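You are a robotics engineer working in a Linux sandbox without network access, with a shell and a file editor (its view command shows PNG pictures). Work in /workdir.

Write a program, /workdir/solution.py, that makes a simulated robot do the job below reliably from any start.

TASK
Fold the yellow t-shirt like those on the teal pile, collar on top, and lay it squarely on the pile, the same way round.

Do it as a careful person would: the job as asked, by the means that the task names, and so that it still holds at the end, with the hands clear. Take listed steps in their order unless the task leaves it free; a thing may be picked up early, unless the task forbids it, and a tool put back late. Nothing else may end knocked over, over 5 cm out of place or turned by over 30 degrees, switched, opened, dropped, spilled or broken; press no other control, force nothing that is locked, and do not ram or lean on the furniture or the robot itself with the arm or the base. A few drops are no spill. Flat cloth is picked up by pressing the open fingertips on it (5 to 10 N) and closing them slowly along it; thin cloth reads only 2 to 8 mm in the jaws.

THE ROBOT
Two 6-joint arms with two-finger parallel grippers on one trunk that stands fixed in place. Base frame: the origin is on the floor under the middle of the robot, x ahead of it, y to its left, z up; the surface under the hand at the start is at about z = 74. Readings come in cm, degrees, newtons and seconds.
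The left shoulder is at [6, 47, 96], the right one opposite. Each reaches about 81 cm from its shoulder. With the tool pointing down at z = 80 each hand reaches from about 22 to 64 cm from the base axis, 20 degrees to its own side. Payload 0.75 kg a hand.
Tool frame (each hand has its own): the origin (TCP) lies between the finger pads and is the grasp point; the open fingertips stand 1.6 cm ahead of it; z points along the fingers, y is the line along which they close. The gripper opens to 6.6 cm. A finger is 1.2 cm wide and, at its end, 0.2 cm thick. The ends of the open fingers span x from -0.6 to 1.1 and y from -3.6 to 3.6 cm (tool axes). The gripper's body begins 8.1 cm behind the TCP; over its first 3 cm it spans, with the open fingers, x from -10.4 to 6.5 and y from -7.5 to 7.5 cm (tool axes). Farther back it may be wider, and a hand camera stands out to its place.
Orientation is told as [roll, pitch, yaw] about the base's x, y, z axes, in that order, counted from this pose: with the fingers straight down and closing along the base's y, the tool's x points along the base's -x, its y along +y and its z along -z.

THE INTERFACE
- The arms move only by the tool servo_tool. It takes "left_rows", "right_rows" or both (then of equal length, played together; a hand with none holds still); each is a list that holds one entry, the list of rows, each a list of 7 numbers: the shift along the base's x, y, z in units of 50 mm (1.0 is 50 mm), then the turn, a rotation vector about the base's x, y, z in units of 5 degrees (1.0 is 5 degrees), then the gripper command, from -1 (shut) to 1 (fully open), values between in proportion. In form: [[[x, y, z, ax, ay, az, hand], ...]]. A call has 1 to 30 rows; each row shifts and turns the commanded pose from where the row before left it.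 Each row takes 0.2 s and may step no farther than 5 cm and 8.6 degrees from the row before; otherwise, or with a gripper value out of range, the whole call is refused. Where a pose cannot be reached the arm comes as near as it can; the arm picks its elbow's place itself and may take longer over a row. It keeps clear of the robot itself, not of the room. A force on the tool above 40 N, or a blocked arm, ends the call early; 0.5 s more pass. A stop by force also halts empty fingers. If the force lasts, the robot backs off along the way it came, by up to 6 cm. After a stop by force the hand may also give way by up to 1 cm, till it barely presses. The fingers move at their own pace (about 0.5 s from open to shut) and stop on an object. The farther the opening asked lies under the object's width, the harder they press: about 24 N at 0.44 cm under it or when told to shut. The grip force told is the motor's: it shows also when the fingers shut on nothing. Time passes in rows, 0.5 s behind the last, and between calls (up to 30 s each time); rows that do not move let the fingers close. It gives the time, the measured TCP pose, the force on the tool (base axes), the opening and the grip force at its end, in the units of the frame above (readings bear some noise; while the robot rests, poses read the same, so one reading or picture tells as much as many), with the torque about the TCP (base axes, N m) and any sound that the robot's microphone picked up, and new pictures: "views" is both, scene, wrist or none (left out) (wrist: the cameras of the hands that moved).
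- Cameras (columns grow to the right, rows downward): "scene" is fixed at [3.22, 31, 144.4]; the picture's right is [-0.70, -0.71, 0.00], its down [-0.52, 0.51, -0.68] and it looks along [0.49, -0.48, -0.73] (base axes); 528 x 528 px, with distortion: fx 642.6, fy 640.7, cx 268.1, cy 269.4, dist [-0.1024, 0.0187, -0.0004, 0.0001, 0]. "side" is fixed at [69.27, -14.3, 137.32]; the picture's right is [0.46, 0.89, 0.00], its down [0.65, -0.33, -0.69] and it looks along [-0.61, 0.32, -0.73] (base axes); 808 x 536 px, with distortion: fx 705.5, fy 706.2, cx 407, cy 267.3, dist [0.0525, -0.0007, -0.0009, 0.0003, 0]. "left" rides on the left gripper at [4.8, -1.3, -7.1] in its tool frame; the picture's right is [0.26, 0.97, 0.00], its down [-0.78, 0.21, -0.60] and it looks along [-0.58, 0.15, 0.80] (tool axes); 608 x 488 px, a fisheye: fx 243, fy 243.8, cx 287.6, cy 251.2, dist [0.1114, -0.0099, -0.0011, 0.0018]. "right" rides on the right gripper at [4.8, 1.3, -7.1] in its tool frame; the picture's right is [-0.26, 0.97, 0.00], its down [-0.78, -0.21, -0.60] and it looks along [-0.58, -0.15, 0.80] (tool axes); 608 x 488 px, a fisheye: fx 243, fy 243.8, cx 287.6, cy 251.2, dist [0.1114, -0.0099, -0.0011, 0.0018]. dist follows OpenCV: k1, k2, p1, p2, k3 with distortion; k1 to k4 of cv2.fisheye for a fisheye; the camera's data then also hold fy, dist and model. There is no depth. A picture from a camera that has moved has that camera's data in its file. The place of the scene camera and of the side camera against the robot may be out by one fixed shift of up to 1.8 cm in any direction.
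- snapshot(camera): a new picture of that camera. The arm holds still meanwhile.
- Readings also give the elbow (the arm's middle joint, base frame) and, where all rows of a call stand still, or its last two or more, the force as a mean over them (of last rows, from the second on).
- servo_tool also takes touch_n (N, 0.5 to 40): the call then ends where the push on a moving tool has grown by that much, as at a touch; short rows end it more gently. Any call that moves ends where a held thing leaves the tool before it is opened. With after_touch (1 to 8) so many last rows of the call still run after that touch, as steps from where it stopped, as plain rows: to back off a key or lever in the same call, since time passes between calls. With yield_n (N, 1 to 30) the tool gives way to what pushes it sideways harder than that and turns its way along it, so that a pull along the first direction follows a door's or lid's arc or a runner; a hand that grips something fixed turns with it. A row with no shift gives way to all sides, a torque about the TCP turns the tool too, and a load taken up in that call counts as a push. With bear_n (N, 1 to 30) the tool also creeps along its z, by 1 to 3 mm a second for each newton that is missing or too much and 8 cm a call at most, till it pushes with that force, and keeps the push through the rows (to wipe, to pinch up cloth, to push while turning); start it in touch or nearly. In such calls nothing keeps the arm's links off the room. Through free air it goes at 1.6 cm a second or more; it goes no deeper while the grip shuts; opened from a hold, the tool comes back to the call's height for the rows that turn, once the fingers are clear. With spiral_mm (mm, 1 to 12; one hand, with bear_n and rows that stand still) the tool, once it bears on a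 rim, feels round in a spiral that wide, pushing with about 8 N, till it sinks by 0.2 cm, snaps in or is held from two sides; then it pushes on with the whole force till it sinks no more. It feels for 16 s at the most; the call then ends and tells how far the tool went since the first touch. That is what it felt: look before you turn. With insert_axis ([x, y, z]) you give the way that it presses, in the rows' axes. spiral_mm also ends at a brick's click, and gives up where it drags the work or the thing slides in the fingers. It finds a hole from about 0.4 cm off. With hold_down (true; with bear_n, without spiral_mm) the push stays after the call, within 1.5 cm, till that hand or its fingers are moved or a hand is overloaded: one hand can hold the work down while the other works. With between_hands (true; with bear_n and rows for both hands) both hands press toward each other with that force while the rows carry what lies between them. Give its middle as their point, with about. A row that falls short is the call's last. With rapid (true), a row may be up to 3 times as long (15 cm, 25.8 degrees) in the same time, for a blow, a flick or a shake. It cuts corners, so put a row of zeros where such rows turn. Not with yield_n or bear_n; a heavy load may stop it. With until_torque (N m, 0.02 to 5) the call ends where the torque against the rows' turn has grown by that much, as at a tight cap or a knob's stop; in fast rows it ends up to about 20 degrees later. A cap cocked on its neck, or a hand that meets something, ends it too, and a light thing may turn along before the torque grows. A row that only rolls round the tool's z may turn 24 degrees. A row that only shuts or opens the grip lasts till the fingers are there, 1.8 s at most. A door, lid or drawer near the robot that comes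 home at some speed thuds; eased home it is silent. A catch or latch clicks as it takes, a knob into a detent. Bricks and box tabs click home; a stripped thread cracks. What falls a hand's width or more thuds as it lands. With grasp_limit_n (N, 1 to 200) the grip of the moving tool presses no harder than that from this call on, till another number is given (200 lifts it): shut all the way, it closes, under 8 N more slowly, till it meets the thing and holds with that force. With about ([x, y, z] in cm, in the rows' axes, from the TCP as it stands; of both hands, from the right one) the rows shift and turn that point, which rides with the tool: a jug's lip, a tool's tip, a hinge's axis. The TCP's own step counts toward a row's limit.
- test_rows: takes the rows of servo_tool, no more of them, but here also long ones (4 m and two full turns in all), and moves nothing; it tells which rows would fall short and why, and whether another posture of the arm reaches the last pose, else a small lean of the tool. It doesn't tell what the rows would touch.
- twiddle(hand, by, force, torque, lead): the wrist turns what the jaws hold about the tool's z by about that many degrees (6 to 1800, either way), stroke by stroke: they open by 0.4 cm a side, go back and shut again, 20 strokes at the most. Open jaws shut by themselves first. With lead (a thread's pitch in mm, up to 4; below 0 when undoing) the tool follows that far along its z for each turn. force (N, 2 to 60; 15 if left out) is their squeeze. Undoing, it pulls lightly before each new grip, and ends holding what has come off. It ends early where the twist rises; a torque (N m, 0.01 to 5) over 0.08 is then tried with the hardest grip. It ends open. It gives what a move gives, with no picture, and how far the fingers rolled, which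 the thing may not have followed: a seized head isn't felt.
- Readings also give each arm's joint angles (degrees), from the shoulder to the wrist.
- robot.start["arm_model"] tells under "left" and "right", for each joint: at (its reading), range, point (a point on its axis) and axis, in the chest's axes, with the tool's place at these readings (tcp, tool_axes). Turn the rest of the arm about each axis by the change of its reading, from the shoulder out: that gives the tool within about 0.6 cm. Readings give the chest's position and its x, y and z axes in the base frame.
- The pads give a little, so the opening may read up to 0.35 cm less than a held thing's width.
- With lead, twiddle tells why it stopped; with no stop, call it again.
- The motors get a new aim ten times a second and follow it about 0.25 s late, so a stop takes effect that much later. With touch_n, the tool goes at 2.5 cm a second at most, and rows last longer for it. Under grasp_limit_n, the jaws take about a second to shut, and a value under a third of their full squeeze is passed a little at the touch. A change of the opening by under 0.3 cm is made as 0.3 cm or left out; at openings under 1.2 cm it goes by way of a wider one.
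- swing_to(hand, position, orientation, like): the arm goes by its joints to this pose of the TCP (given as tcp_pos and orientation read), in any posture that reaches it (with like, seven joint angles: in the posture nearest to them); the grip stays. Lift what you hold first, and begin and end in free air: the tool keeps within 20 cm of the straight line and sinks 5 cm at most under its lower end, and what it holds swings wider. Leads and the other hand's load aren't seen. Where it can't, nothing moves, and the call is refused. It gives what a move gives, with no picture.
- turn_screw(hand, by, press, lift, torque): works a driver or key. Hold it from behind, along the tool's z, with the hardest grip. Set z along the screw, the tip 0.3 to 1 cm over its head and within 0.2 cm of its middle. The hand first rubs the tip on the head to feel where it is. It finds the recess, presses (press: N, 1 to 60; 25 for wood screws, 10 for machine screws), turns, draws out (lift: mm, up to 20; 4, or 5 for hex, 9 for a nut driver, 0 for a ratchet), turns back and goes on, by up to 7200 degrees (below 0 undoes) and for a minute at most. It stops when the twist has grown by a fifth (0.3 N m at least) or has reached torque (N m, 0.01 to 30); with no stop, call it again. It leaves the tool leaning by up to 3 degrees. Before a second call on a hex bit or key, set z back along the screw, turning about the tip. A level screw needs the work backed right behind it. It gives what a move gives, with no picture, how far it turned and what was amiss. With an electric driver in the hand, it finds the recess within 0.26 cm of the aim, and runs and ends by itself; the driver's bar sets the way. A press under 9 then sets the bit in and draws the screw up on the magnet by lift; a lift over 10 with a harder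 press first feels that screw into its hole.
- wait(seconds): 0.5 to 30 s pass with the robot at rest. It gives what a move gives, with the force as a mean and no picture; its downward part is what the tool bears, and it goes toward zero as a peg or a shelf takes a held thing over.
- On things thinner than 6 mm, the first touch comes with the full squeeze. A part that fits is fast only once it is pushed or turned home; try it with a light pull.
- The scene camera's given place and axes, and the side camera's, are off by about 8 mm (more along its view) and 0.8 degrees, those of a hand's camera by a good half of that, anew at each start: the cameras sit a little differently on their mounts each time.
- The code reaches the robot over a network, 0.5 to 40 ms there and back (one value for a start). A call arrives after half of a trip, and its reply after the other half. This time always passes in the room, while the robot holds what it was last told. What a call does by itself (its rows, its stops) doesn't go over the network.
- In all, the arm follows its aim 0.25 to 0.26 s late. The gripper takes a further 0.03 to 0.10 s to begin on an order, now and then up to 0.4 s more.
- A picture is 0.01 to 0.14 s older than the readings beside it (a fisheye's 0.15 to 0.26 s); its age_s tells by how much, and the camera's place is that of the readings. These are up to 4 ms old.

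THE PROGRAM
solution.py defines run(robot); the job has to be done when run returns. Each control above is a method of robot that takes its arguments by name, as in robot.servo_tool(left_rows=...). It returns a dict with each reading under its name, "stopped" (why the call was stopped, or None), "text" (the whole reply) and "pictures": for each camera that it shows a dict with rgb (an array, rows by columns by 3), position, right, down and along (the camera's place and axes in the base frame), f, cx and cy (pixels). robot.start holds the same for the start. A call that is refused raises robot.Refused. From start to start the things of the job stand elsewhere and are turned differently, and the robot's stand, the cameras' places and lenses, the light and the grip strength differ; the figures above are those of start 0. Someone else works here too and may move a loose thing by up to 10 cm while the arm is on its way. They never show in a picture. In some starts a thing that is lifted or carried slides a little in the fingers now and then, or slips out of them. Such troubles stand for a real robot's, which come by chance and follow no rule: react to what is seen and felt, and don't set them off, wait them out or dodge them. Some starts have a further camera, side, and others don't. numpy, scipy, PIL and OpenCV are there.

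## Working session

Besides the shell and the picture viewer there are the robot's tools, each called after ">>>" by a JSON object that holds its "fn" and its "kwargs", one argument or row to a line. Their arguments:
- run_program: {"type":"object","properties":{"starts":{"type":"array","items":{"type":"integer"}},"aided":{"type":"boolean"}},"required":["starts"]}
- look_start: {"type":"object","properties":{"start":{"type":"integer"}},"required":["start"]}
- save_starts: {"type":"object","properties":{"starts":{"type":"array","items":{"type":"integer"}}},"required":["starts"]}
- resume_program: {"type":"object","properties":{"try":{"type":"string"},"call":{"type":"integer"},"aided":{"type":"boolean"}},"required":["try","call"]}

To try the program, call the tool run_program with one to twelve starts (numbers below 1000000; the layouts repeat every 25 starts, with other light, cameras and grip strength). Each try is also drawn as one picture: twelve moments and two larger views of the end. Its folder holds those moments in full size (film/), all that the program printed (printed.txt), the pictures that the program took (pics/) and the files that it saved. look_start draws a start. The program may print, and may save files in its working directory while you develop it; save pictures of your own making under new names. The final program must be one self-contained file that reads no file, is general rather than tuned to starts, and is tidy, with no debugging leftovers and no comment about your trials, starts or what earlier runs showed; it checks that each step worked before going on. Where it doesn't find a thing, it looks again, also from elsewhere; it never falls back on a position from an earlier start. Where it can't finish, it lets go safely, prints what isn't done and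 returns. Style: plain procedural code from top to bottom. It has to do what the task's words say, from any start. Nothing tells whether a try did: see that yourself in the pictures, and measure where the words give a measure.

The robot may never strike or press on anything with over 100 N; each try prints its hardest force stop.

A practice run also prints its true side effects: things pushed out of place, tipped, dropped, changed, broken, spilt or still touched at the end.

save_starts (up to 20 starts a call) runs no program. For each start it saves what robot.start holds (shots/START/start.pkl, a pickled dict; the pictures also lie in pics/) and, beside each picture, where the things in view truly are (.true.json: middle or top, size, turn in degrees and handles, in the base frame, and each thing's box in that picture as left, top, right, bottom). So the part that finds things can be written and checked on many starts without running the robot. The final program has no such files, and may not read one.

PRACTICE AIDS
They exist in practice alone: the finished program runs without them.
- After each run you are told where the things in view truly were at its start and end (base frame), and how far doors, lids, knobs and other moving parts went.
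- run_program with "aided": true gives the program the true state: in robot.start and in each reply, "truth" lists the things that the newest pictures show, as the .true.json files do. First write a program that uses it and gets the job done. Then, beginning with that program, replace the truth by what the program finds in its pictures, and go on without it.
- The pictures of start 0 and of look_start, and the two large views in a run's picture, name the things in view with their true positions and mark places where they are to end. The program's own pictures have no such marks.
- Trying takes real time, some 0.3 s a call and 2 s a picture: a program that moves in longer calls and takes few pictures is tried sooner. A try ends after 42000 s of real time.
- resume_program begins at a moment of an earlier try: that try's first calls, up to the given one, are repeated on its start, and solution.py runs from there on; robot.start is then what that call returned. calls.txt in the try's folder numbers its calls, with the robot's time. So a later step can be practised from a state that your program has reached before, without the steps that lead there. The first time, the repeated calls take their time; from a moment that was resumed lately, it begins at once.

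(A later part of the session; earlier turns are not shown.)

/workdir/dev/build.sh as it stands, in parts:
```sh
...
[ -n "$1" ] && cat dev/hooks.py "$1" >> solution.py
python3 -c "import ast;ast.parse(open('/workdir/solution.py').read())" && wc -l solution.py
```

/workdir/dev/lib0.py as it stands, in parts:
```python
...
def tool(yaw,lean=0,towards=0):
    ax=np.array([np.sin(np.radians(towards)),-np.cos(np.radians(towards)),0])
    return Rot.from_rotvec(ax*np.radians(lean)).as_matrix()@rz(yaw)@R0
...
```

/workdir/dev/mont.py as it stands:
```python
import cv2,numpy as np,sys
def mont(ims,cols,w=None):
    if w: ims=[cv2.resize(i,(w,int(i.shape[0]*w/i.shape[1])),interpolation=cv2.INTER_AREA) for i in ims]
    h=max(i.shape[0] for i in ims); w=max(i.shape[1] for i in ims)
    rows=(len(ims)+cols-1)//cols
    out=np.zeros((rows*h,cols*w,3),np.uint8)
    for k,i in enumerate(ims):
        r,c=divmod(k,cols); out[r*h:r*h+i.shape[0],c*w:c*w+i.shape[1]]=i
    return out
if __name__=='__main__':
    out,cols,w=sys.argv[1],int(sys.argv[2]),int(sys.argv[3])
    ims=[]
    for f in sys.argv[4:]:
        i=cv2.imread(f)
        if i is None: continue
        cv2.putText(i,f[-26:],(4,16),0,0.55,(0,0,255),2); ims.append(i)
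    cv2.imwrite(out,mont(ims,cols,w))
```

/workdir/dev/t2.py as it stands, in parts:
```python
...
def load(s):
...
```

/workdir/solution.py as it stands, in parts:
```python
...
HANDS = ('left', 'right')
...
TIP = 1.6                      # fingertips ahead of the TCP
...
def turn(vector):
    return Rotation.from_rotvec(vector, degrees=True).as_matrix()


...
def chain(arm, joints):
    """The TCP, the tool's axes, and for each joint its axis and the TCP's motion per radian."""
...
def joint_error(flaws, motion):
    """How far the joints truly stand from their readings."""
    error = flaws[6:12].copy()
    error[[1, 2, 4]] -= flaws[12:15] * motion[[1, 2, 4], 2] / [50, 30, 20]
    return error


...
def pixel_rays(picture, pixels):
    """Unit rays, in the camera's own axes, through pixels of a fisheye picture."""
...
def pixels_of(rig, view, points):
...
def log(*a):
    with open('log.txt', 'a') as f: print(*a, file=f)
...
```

View /tmp/m.png

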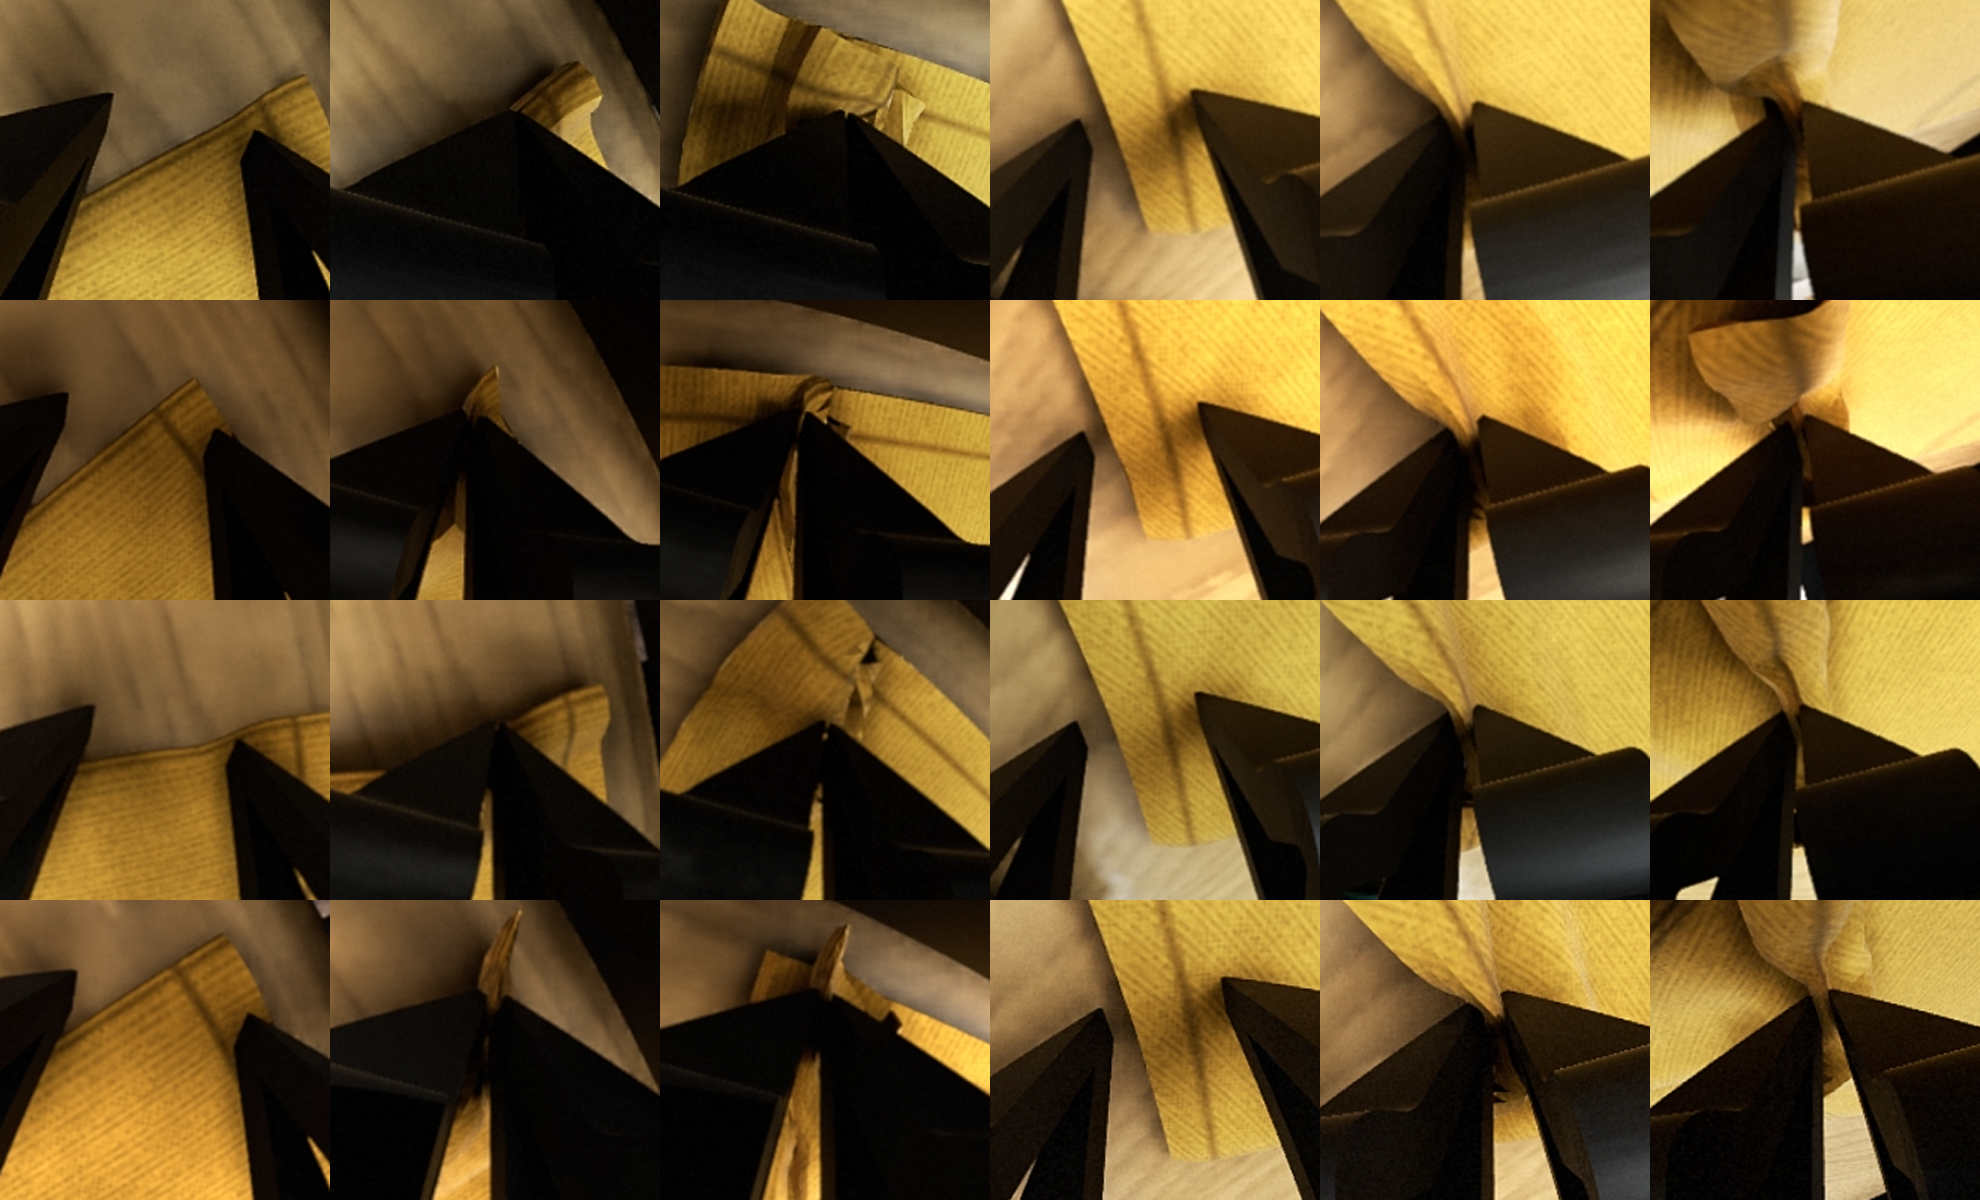

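```bash
cd /workdir && cat > dev/t7.py <<'E'
import pickle, numpy as np, os, glob
exec(open('/workdir/solution.py').read())
tiles=[]
for f in sorted(glob.glob('runs/021_start*/calib.pkl')):
    d=pickle.load(open(f,'rb')); rig=d['rig']
    for hand in HANDS:
        vs=[v for v in d['views'] if v['hand']==hand]; v=vs[1]
        im=np.max([x['picture']['rgb'] for x in vs],axis=0)
        arm=rig[hand]; tcp,tool=chain(arm,v['joints']+joint_error(arm['flaws'],v['motion']))[:2]
        P=np.array([[x,y,1.6] for y in (-3.3,3.3) for x in (1.1,-0.6)])
        px=pixels_of(rig,v,tcp+P@tool.T)
        fl=arm['flaws'].copy(); arm['flaws'][:6]=0; px0=pixels_of(rig,v,tcp+P@tool.T); arm['flaws']=fl
        t=cv2.resize(im[150:260,160:420,::-1],None,fx=2,fy=2,interpolation=cv2.INTER_CUBIC).copy()
        for p in px: cv2.drawMarker(t,tuple(int(round(a)) for a in (p-[160,150]+.25)*2),(0,0,255),0,9)
        for p in px0: cv2.drawMarker(t,tuple(int(round(a)) for a in (p-[160,150]+.25)*2),(255,0,0),0,9)
        cv2.putText(t,f.split('/')[1]+hand,(0,12),0,.5,(0,0,255),1); tiles.append(t); print(f,hand,fl)
cv2.imwrite('/tmp/m.png',np.vstack([np.hstack(tiles[i:i+4]) for i in range(0,16,4)]))
E
python3 dev/t7.py
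```

```text
runs/021_start1/calib.pkl left [-0.36 -0.39  0.04 -0.25 -0.51  0.37 -0.34 -0.66  0.27 -0.61 -1.06  1.61  0.12  0.94 -1.28]
runs/021_start1/calib.pkl right [ 0.22 -0.53 -0.1  -0.18  0.22  0.11 -0.35 -0.74  0.17  0.09 -0.13 -2.35 -0.04  0.75 -0.15]
runs/021_start15/calib.pkl left [ 0.26  0.52  0.12 -0.12 -0.21 -0.38  0.03 -0.37 -0.02  0.66 -4.99 -3.25 -0.18  1.5  -1.12]
runs/021_start15/calib.pkl right [-0.09  0.04 -0.06  0.26  0.44 -0.46 -1.89 -1.31 -0.23  2.11  0.04 -0.36  0.65  0.28 -0.78]
runs/021_start17/calib.pkl left [-0.3  -0.22  0.18 -1.78 -0.01  0.93 -0.58  0.21 -2.    2.2  -1.14 -4.51  0.12  0.8  -0.13]
runs/021_start17/calib.pkl right [-0.08  0.05 -0.02  0.14  0.26 -0.16 -0.3  -1.   -0.28 -1.82 -1.38  0.49  0.34  1.12 -2.56]
runs/021_start20/calib.pkl left [-0.64  0.18 -0.05  0.4   0.15 -0.35 -0.19 -1.27 -0.29 -0.85  0.73  0.78  0.63  1.06 -0.87]
runs/021_start20/calib.pkl right [ 0.36  0.03  0.07  0.13 -0.15  0.29  0.73 -1.22 -0.4  -2.17  0.89  1.62  0.97  0.33 -1.  ]
runs/021_start21/calib.pkl left [ 0.01 -0.1  -0.01 -0.31  0.18  0.08  0.27 -0.22 -0.09 -1.27 -0.59 -0.26 -0.    0.74 -0.54]
runs/021_start21/calib.pkl right [ 0.21  0.04 -0.06  0.03  0.27 -0.06  0.96 -0.98 -0.72 -3.19 -0.5  -1.19  0.87  0.52 -0.74]
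runs/021_start24/calib.pkl left [-0.04 -0.18 -0.03  0.47  0.16  0.42 -0.35 -0.35 -0.12  0.17 -0.    0.09 -0.08  0.63 -0.77]
runs/021_start24/calib.pkl right [ 0.28  0.05 -0.17 -0.33  0.53  0.12 -0.39 -0.47 -0.53  0.05  1.88 -2.7   0.59 -0.13 -0.87]
runs/021_start4/calib.pkl left [-0.07 -0.51 -0.01 -0.54  0.11  0.35  0.27 -0.1   0.77 -3.95 -1.28  0.7   0.21 -0.33 -0.97]
runs/021_start4/calib.pkl right [ 0.25 -0.18  0.05 -0.2  -0.34  0.08 -0.81 -1.04 -0.87  3.65 -1.12  0.26  1.02 -0.03 -0.84]
runs/021_start9/calib.pkl left [-0.33 -0.23 -0.01  0.43 -0.28  0.04  1.52 -0.6  -1.44  0.14 -3.38  1.23  0.67  0.3   0.57]
runs/021_start9/calib.pkl right [ 0.67 -0.64 -0.11  0.27  0.4  -0.95 -0.6  -0.68  0.83 -3.81  0.52 -2.58 -0.11  0.96 -0.22]
```

View /tmp/m.png

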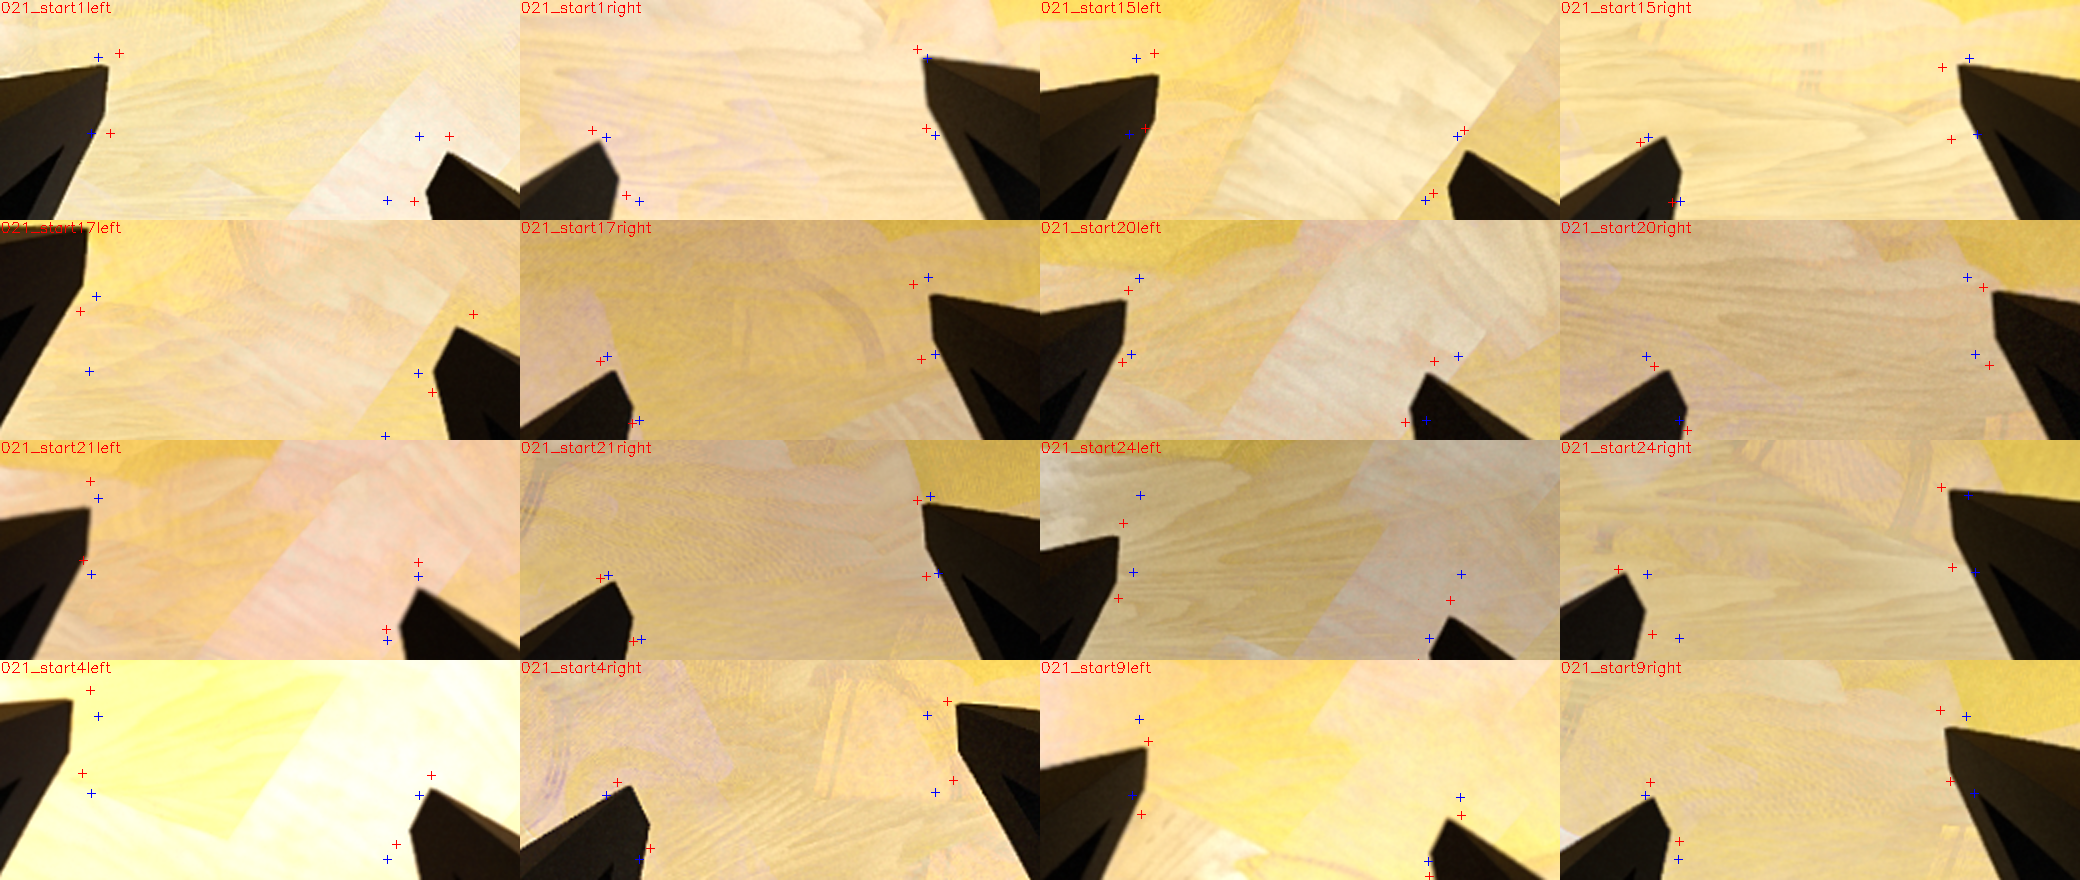

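```bash
cd /workdir && cat dev/e4.py; grep -h -E "FIT|fit|fold" runs/010_start20/log.txt | head; python3 dev/mont.py /tmp/m.png 6 330 $(ls runs/010_start*/top2.png)
```

```text
def pinch(rig, grips, slide, force=7):
    move(rig, {h: [changed(p, z=p[2] + 6), changed(p, z=p[2] + 2.0)] for h, p in grips.items()})
    move(rig, {h: [changed(p, z=p[2] + 0.2)] for h, p in grips.items()}, pace=1.0)
    send(rig, {h: np.array([[0] * 6 + [grip_command(p[6])]] * 5) for h, p in grips.items()}, bear_n=force)
    n = 6
    send(rig, {h: np.array([[*slide[h] / n / 5, 0, 0, 0, 0, grip_command(o)] for o in np.linspace(p[6], 0, n + 1)[1:]] + [[0] * 6 + [-1]]) for h, p in grips.items()}, bear_n=force)
    for h, p in grips.items():
        rig[h]['place'] = changed(p, x=p[0] + slide[h][0], y=p[1] + slide[h][1], opening=0)

# cuff depth, opening, push; hem heading, inset, opening, end lean, push
VARIANTS = {4: ((2.6, 3.6, 3.0), (90, 0.9, 2.4, 45, 0.0)), 20: ((2.9, 3.9, 3.0), (60, 0.9, 2.8, 30, 0.0)),
            21: ((2.9, 3.9, 2.0), (90, 0.6, 2.2, 25, 0.0)), 9: ((2.6, 3.6, 2.0), (50, 0.6, 3.0, 30, 1.5)),
            1: ((2.6, 3.6, 3.0), (70, 0.9, 2.6, 45, 0.0)), 15: ((2.9, 3.9, 3.0), (90, 0.9, 3.0, 45, 1.0))}

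def side_fold(rig, frame, half, s, edge, pull, layer):
    (d, op, push), (hh, inset, hop, endlean, hpush) = VARIANTS[variant()]
    same, other = ('right', 'left') if s < 0 else ('left', 'right')
    a = bearing(half[CUFF_HIGH] - half[CUFF_LOW]); inward = direction(a - 90); m = np.array([1, s])
    mid = (half[CUFF_HIGH] + half[CUFF_LOW]) / 2
    cuff = mid + inward * (d - op / 2); cs = inward * op / 2
    hem = np.array([3, half[HEM][1] - inset])
    hs = direction(hh - 90) * hop / 2
    grips = {same: np.array([*to_table(frame, cuff * m), CLOTH, frame[2] + s * a, 20 * (s > 0), 0, op])}
    while True:
        g = lean_to_reach(rig, other, np.array([*to_table(frame, hem * m), CLOTH, s * hh, 15, 0, hop]))
        if g[0] >= 26.3 + (hh < 85) * (0.8 + max(0, g[4] - 15) * 0.1 * np.cos(np.radians(hh)) * 1.6): break
        hem[0] += 0.1
    grips[other] = g
    slide = {same: to_table(frame, cs * m) - frame[:2], other: to_table(frame, hs * m) - frame[:2]}
    move(rig, {h: [changed(p, z=90)] for h, p in grips.items()})
    pinch(rig, grips, slide); watch(rig, 'closed')
    held = {same: cuff + cs, other: hem + hs}
    fold = edge + 1.4
    def at(h, phi, shift, rise=0.8):
        u, v = held[h]; r = v - fold; f = np.radians(phi)
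        xy = to_table(frame, [u, s * (fold + r * np.cos(f))]) + [0, shift]
        z = CLOTH + max(rise * r * np.sin(f), 0) + (1.6 + layer * (h == same)) * min(1, phi / 40)
        head, lean = grips[h][3:5]; k = np.clip((phi - 30) / 120, 0, 1)
        if h == same: head = frame[2] + s * a * (1 - 2 * k); lean = lean * (1 - k) + 15 * k
        else: head = head + k * 0; lean = lean * (1 - k) + endlean * k
        return np.array([*xy, z, head, lean, 0, 0])
    move(rig, {h: [at(h, 12, 0), at(h, 25, 0)] + [at(h, 25, pull)] * bool(pull) for h in grips}, pace=2.0)
    watch(rig, 'pulled')
    move(rig, {h: [at(h, p, pull) for p in (50, 70, 90, 110, 130, 150)] for h in grips}, pace=2.5)
    move(rig, {h: [at(h, p, pull) for p in (165, 180)] for h in grips}, pace=1.5)
    watch(rig, 'down'); take_view(rig, same); take_view(rig, other)
    fw = {same: np.r_[-s * direction(frame[2] + 90) * push, np.zeros(5)], other: np.r_[-s * direction(frame[2] + 90) * hpush - slide[other] * [1, 0], np.zeros(5)]}
    move(rig, {h: [changed(rig[h]['place'] + fw[h] * k, opening=o) for k, o in ((0.3, 1.3), (0.7, 2.6), (1, 2.6))] + [changed(rig[h]['place'] + fw[h], opening=2.6, z=84)] for h in grips}, pace=3)
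    return frame + [0, pull, 0]

def survey(rig):
    return look_from(rig, mirrored(29, 13, 97, 0, -3)) + look_from(rig, mirrored(51, 13, 97, -10, 8))

def run(robot):
    rig = {'robot': Spy(robot), 'now': robot.start, **{h: make_arm(robot.start, h) for h in HANDS}}
    views = []
    for spot in SURVEY:
        views += look_from(rig, mirrored(*spot))
    frame = rough_shirt_frame(patch_of(rig, views, 'yellow', CLOTH))
    frame, half, miss = calibrate(rig, views, frame)
    log('calib', frame, half[6] / HALF_SHIRT[6], miss)
    save(rig, 'calib', frame=frame, half=half, views=views)
    folds = {}
    for side in (-1, 1):
        pull = -max(3, to_table(frame, [7, 0])[1] - 2.5, to_table(frame, [30, 0])[1] - 5) if side < 0 else 0
        frame = side_fold(rig, frame, half, side, 9.45, pull, 0.7 * (side > 0)); log('expected', frame)
        views = survey(rig); folds[side] = (9.45, 9.45); watch(rig, 'end')
        frame, folds, miss = locate_shirt(rig, views, half, frame, folds); log('FIT', frame, folds, miss)
        top_view(rig, views, f'top{len(folds)}', xr=(14, 72), yr=(-24, 32), s=12, polys=[to_table(frame, folded_outline(half, folds))])
        save(rig, f'fold{len(folds)}', frame=frame, half=half, folds=folds, views=views)
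FIT [19.98  1.85  0.85] {-1: array([10.08,  9.93])} 3.4892150064969982
SAVED fold1 call 39
FIT [19.2   2.04 -1.81] {-1: array([8.33, 7.82]), 1: array([ 9.23, 11.94])} 4.461816068158542
SAVED fold2 call 60
```

View /tmp/m.png

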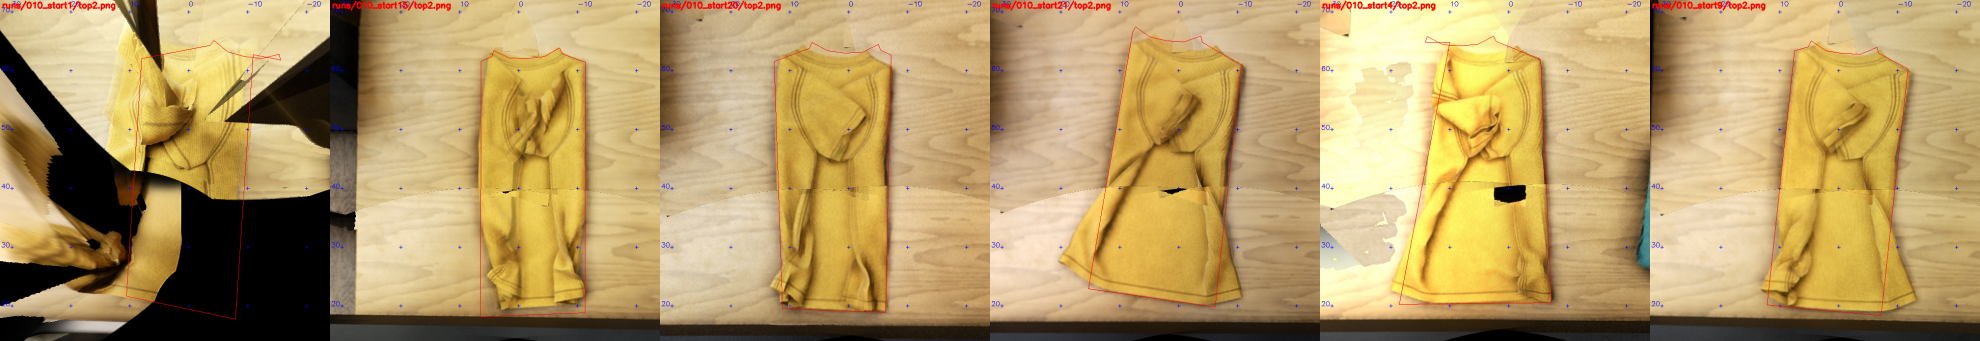

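```bash
cd /workdir
python3 - <<'E'
import re,glob,numpy as np
np.set_printoptions(precision=2,suppress=True)
D={}
for f in glob.glob('runs/021_start*/log.txt'):
    prev={}
    for l in open(f):
        m=re.match(r'#(\d+) t=\S+ real=\d+ (\w) \[(.*?)\] d=\[(.*?)\].* o=(\S+) g=\S+ ?(.*)',l)
        if not m: continue
        h=m[2]; p=np.array(m[3].split(),float); d=np.array(m[4].split(),float); o=float(m[5])
        sh=np.array([6,47 if h=='l' else -47]); r=(p[:2]-sh)/np.linalg.norm(p[:2]-sh); t=np.array([-r[1],r[0]])*(1 if h=='l' else -1)
        kind='hem' if p[0]<25 else 'cuff' if p[0]<55 else 'sh'
        if p[6]>2:
            if abs(p[2]-76.2)<.01: D.setdefault((kind,h,'above'),[]).append([d[:2]@r,d[:2]@t,d[2]])
            if abs(p[2]-74.4)<.01 and o>2: D.setdefault((kind,h,'bear' if m[6] else 'down'),[]).append([d[:2]@r,d[:2]@t,d[2]])
for k in sorted(D): a=np.array(D[k]); print(k,len(a),a.mean(0),a.std(0))
E
cat > dev/t8.py <<'E'
import pickle, numpy as np, os, glob
exec(open('/workdir/solution.py').read())
def finger_rays(views):
    bright = cv2.GaussianBlur(np.max([view['picture']['rgb'].max(axis=2) for view in views], axis=0), (0, 0), 0.7)
    dark = bright < 0.55 * np.percentile(bright, 80)
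    rays = pixel_rays(views[0]['picture'], np.argwhere(dark)[:, ::-1].astype(float))
    inner = rays @ views[0]['axes']
    spots = views[0]['mount'] + inner * ((TIP - views[0]['mount'][2]) / np.maximum(inner[:, 2:], 1e-3))
    score = spots[:, 0] - 0.7 * np.abs(spots[:, 1])
    return np.array([rays[np.argmax(np.where((side * spots[:, 1] > 0) & (inner[:, 2] > 0.5), score, -99))] for side in (-1, 1)])
A=[]
for f in sorted(glob.glob('runs/02[01]_start*/calib.pkl')):
    d=pickle.load(open(f,'rb')); rig=d['rig']
    for hand in HANDS:
        vs=[v for v in d['views'] if v['hand']==hand]; v=vs[0]; fl=rig[hand]['flaws']
        r=finger_rays(vs)@v['axes']@turn(fl[:3]).T; o=v['mount']+fl[3:6]
        P=o+r*((1.6-o[2])/r[:,2:]); A.append(P[:,:2].ravel()); print(f[5:16],hand,P[:,:2].ravel())
A=np.array(A); print(np.median(A[::2],0),np.median(A[1::2],0),A.std(0))
E
python3 dev/t8.py
```

```text
('cuff', 'l', 'above') 17 [-0.17 -0.02  0.31] [0.34 0.15 0.87]
('cuff', 'l', 'bear') 16 [ 0.52 -0.03  0.19] [0.19 0.08 0.23]
('cuff', 'l', 'down') 16 [ 0.26 -0.04  0.27] [0.21 0.07 0.18]
('cuff', 'r', 'above') 8 [-0.12  0.09  0.  ] [0.13 0.11 0.17]
('cuff', 'r', 'bear') 8 [0.31 0.04 0.  ] [0.21 0.08 0.16]
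('cuff', 'r', 'down') 8 [0.1  0.01 0.1 ] [0.17 0.08 0.15]
('hem', 'l', 'above') 8 [-0.3  -0.16  0.04] [0.1  0.08 0.13]
('hem', 'l', 'bear') 8 [0.5  0.04 0.02] [0.17 0.07 0.27]
('hem', 'l', 'down') 8 [0.15 0.01 0.15] [0.07 0.08 0.13]
('hem', 'r', 'above') 17 [-0.16 -0.02  0.61] [0.21 0.21 0.54]
('hem', 'r', 'bear') 16 [ 0.43 -0.01  0.04] [0.18 0.12 0.21]
('hem', 'r', 'down') 16 [ 0.1  -0.01  0.16] [0.11 0.12 0.11]
('sh', 'l', 'above') 14 [-0.07  0.09  0.94] [0.45 0.14 1.83]
('sh', 'l', 'bear') 14 [0.81 0.06 1.51] [0.3  0.12 2.  ]
('sh', 'l', 'down') 14 [0.61 0.07 1.96] [0.43 0.14 2.59]
('sh', 'r', 'above') 14 [-0.25  0.07  0.04] [0.15 0.12 0.15]
('sh', 'r', 'bear') 14 [ 0.61 -0.03  0.44] [0.17 0.1  0.16]
('sh', 'r', 'down') 14 [ 0.29 -0.03  0.51] [0.13 0.1  0.18]
020_start0/ left [ 7.21 -8.08 15.25 10.37]
020_start0/ right [12.4  -7.12  6.46  8.05]
020_start1/ left [ 6.38 -7.82 13.87  9.27]
020_start1/ right [12.79 -7.91  6.57  7.89]
020_start20 left [ 7.42 -7.78 15.77 11.08]
020_start20 right [13.02 -7.81  6.99  7.35]
020_start21 left [ 6.61 -7.45 14.23  9.94]
020_start21 right [13.16 -7.91  6.84  8.  ]
020_start24 left [ 7.08 -7.15 14.53  9.87]
020_start24 right [12.61 -7.79  6.3   8.09]
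020_start4/ left [ 6.07 -7.2  13.49  9.84]
020_start4/ right [12.7  -7.86  6.67  7.27]
020_start8/ left [ 7.07 -7.24 15.2  10.93]
020_start8/ right [14.04 -8.19  7.48  8.49]
020_start9/ left [ 7.33 -8.13 15.44 10.4 ]
020_start9/ right [13.99 -8.5   7.08  8.85]
021_start1/ left [ 6.49 -7.83 13.94  9.23]
021_start1/ right [12.61 -7.67  6.5   7.89]
021_start15 left [ 6.92 -8.29 15.   10.32]
021_start15 right [13.77 -8.04  7.21  8.61]
021_start17 left [ 5.08 -6.87 11.81  8.57]
021_start17 right [13.31 -7.88  7.    8.22]
021_start20 left [ 7.32 -7.65 15.64 10.99]
021_start20 right [13.01 -7.98  6.87  7.37]
021_start21 left [ 6.52 -7.49 14.22 10.18]
021_start21 right [13.2  -7.95  6.85  8.02]
021_start24 left [ 7.2  -7.26 14.58  9.66]
021_start24 right [12.64 -7.49  6.48  8.13]
021_start4/ left [ 6.18 -7.34 13.6   9.68]
021_start4/ right [12.82 -8.33  6.57  7.32]
021_start9/ left [ 7.28 -7.89 15.07  9.87]
021_start9/ right [14.11 -8.74  7.17  8.75]
[ 7.   -7.57 14.56  9.91] [13.01 -7.91  6.85  8.04] [3.24 0.42 3.9  1.15]
```

```bash
cd /workdir && sed -i 's/np.where((side \* spots\[:, 1\] > 0) \& (inner\[:, 2\] > 0.5), score, -99)/np.where((side * spots[:, 1] > 0) \& (inner[:, 2] > 0.5) \& (spots[:, 0] < 4), score, -99)/' dev/t8.py && python3 dev/t8.py; for s in 4 20 21 9 1 24 17; do echo == $s; grep -E "^#.* l \[ ?(5[5-9]|6).* 74.4 .*bear" runs/021_start$s/log.txt | cut -c1-150; done
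```

```text
020_start0/ left [ 0.87 -3.37  0.82  3.22]
020_start0/ right [ 0.93 -3.07  1.03  3.54]
020_start1/ left [ 0.71 -3.47  0.66  3.52]
020_start1/ right [ 0.71 -3.5   0.81  3.35]
020_start20 left [ 0.8  -3.41  0.71  3.32]
020_start20 right [ 1.12 -3.    1.14  3.52]
020_start21 left [ 0.73 -3.34  0.65  3.39]
020_start21 right [ 0.89 -3.04  0.98  3.44]
020_start24 left [ 0.68 -3.27  0.55  3.66]
020_start24 right [ 0.75 -3.41  0.82  3.32]
020_start4/ left [ 0.72 -3.5   0.69  3.65]
020_start4/ right [ 1.25 -2.79  1.31  3.58]
020_start8/ left [ 0.76 -3.26  0.72  3.32]
020_start8/ right [ 0.97 -3.1   1.04  3.34]
020_start9/ left [ 0.67 -3.35  0.64  3.37]
020_start9/ right [ 0.69 -3.16  0.69  3.52]
021_start1/ left [ 0.8  -3.49  0.75  3.53]
021_start1/ right [ 0.74 -3.31  0.84  3.41]
021_start15 left [ 0.59 -3.22  0.57  3.49]
021_start15 right [ 1.03 -2.7   1.04  3.65]
021_start17 left [ 0.85 -3.38  0.74  3.06]
021_start17 right [ 0.75 -3.1   0.79  3.68]
021_start20 left [ 0.8  -3.34  0.71  3.29]
021_start20 right [ 0.93 -3.13  0.95  3.48]
021_start21 left [ 0.52 -3.3   0.45  3.55]
021_start21 right [ 0.92 -3.03  0.99  3.42]
021_start24 left [ 0.83 -3.39  0.7   3.49]
021_start24 right [ 0.98 -3.22  1.05  3.42]
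021_start4/ left [ 0.85 -3.65  0.82  3.48]
021_start4/ right [ 0.98 -3.08  1.04  3.5 ]
021_start9/ left [ 0.92 -3.32  0.89  3.09]
021_start9/ right [ 0.7  -3.44  0.69  3.34]
[ 0.78 -3.36  0.71  3.43] [ 0.92 -3.1   0.98  3.46] [0.15 0.21 0.19 0.15]
== 4
#79 t=94.6 real=1053 l [ 58.6   7.6  74.4 -52.   35.    0.    3. ] d=[ 0.6 -0.2  0.2] F=[-5.2, 3.4, 7.3] o=3.04 g=0.3 bear
#80 t=96.5 real=1101 l [ 58.6   7.6  74.4 -52.   35.    0.    3. ] d=[ 0.5 -0.8  0.2] F=[8.4, -1.7, 8.5] o=0.47 g=4.3 bear
== 20
#79 t=94.3 real=1051 l [ 58.7   8.7  74.4 -52.   35.    0.    2.2] d=[ 0.6 -0.3  0.5] F=[-5.8, 4.2, 7.7] o=2.18 g=0.6 bear
#80 t=96.3 real=1100 l [ 58.7   8.7  74.4 -52.   35.    0.    2.2] d=[ 0.7 -0.7  0.4] F=[6.3, -1.7, 8.5] o=0.0 g=7.8 bear
#96 t=112.3 real=1250 l [ 58.2   8.3  74.4 -52.   35.    0.    2.7] d=[ 0.6 -0.4  0.5] F=[-6.7, 4.1, 8.1] o=2.7 g=0.3 bear
#97 t=114.2 real=1295 l [ 58.2   8.3  74.4 -52.   35.    0.    2.7] d=[ 0.6 -0.8  0.5] F=[5.9, -0.1, 10.0] o=0.41 g=8.5 bear
== 21
#89 t=104.3 real=1150 l [ 58.3  10.9  74.4 -52.   35.   -6.    3.2] d=[ 0.4 -0.2  0.3] F=[-6.3, 3.8, 8.3] o=3.15 g=0.1 bear
#90 t=106.2 real=1197 l [ 58.3  10.9  74.4 -52.   35.   -6.    3.2] d=[ 0.2 -0.9  0.2] F=[9.9, -0.2, 9.6] o=0.37 g=4.0 bear
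== 9
#79 t=94.9 real=1078 l [ 59.3   8.7  74.4 -52.   35.    0.    3.4] d=[ 0.9 -0.5  0.7] F=[-5.1, 3.7, 10.2] o=3.4 g=0.7 bear
#80 t=96.8 real=1122 l [ 59.3   8.7  74.4 -52.   35.    0.    3.4] d=[ 0.5 -1.3  0.6] F=[7.4, -0.3, 11.5] o=0.0 g=22.9 bear
#96 t=113.2 real=1280 l [ 58.5   8.8  74.4 -52.   35.    0.    3.9] d=[ 0.7 -0.6  0.6] F=[-7.4, 3.8, 11.2] o=3.93 g=0.3 bear
#97 t=115.2 real=1324 l [ 58.5   8.8  74.4 -52.   35.    0.    3.9] d=[ 0.3 -1.4  0.6] F=[7.5, -0.4, 11.0] o=0.46 g=6.3 bear
== 1
#79 t=97.2 real=1127 l [ 58.9   8.2  74.4 -65.   35.    0.    2.6] d=[ 0.6 -0.1  0.2] F=[-6.5, 4.9, 9.3] o=2.59 g=0.1 bear
#80 t=99.1 real=1178 l [ 58.9   8.2  74.4 -65.   35.    0.    2.6] d=[ 0.2 -0.7  0.3] F=[4.1, -0.5, 7.4] o=0.26 g=32.8 bear
#96 t=115.8 real=1339 l [ 58.2   8.7  74.4 -65.   35.    0.    3.1] d=[ 0.4 -0.4  0.3] F=[-3.6, 3.1, 6.1] o=3.11 g=0.3 bear
#97 t=117.8 real=1388 l [ 58.2   8.7  74.4 -65.   35.    0.    3.1] d=[ 0.  -0.7  0.3] F=[8.9, -2.0, 8.5] o=0.52 g=4.9 bear
== 24
#79 t=93.4 real=985 l [ 59.7   8.7  74.4 -60.   35.    0.    2.8] d=[ 0.5 -0.3  0.5] F=[-6.6, 4.6, 9.1] o=2.81 g=0.3 bear
#80 t=95.3 real=1032 l [ 59.7   8.7  74.4 -60.   35.    0.    2.8] d=[ 0.1 -0.8  0.5] F=[9.5, -2.4, 7.3] o=0.0 g=4.8 bear
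#96 t=111.7 real=1172 l [ 59.4   9.8  74.4 -60.   35.    0.    3.3] d=[ 0.5 -0.4  0.6] F=[-5.5, 3.1, 6.4] o=3.28 g=0.5 bear
#97 t=113.6 real=1217 l [ 59.4   9.8  74.4 -60.   35.    0.    3.3] d=[ 0.1 -0.8  0.6] F=[9.2, -2.9, 7.4] o=0.17 g=13.3 bear
== 17
#23 t=23.1 real=71 l [ 58.    6.7  74.4 -25.   38.5   0.    0. ] d=[ 0.1 -0.2  0.5] F=[-5.0, 5.4, 5.5] o=0.0 g=24.5 bear
#24 t=25.2 real=115 l [ 58.    6.7  74.4 -25.   38.5   0.    0. ] d=[ 5.4 -2.1  0.5] F=[-7.5, 6.2, 6.9] o=0.0 g=24.4 bear
#76 t=95.8 real=938 l [ 62.6  -1.   74.4 -52.   47.    0.    3. ] d=[ 1.  -0.5  2.7] F=[-5.3, 2.5, 4.4] o=3.01 g=0.0 bear
#77 t=97.7 real=978 l [ 62.6  -1.   74.4 -52.   47.    0.    3. ] d=[ 0.  -1.5  1.4] F=[1.4, 0.6, 1.5] o=0.0 g=25.8 bear
#93 t=114.6 real=1123 l [ 62.3  -1.2  74.4 -52.   47.    0.    3.5] d=[ 0.6 -0.6  2.1] F=[-5.1, 3.4, 3.5] o=3.49 g=0.1 bear
#94 t=116.5 real=1166 l [ 62.3  -1.2  74.4 -52.   47.    0.    3.5] d=[-0.5 -1.7  1.4] F=[-3.7, 1.5, 2.9] o=0.0 g=25.1 bear
#110 t=133.6 real=1314 l [ 62.5  -2.2  74.4 -52.   47.    0.    4. ] d=[ 1.  -0.9  5. ] F=[-6.7, 3.0, 3.8] o=4.0 g=0.1 bear
#111 t=135.5 real=1357 l [ 62.5  -2.2  74.4 -52.   47.    0.    4. ] d=[-0.4 -2.3  4.5] F=[1.1, -0.5, 0.2] o=0.0 g=23.1 bear
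#127 t=152.7 real=1493 l [ 63.   -2.7  74.4 -52.   47.    0.    3.5] d=[ 1.1 -0.9  7. ] F=[-6.0, 4.3, 3.3] o=3.49 g=0.1 bear
#128 t=154.6 real=1542 l [ 63.   -2.7  74.4 -52.   47.    0.    3.5] d=[-0.1 -2.1  5.5] F=[-1.5, 0.2, 1.7] o=0.0 g=25.7 bear
```

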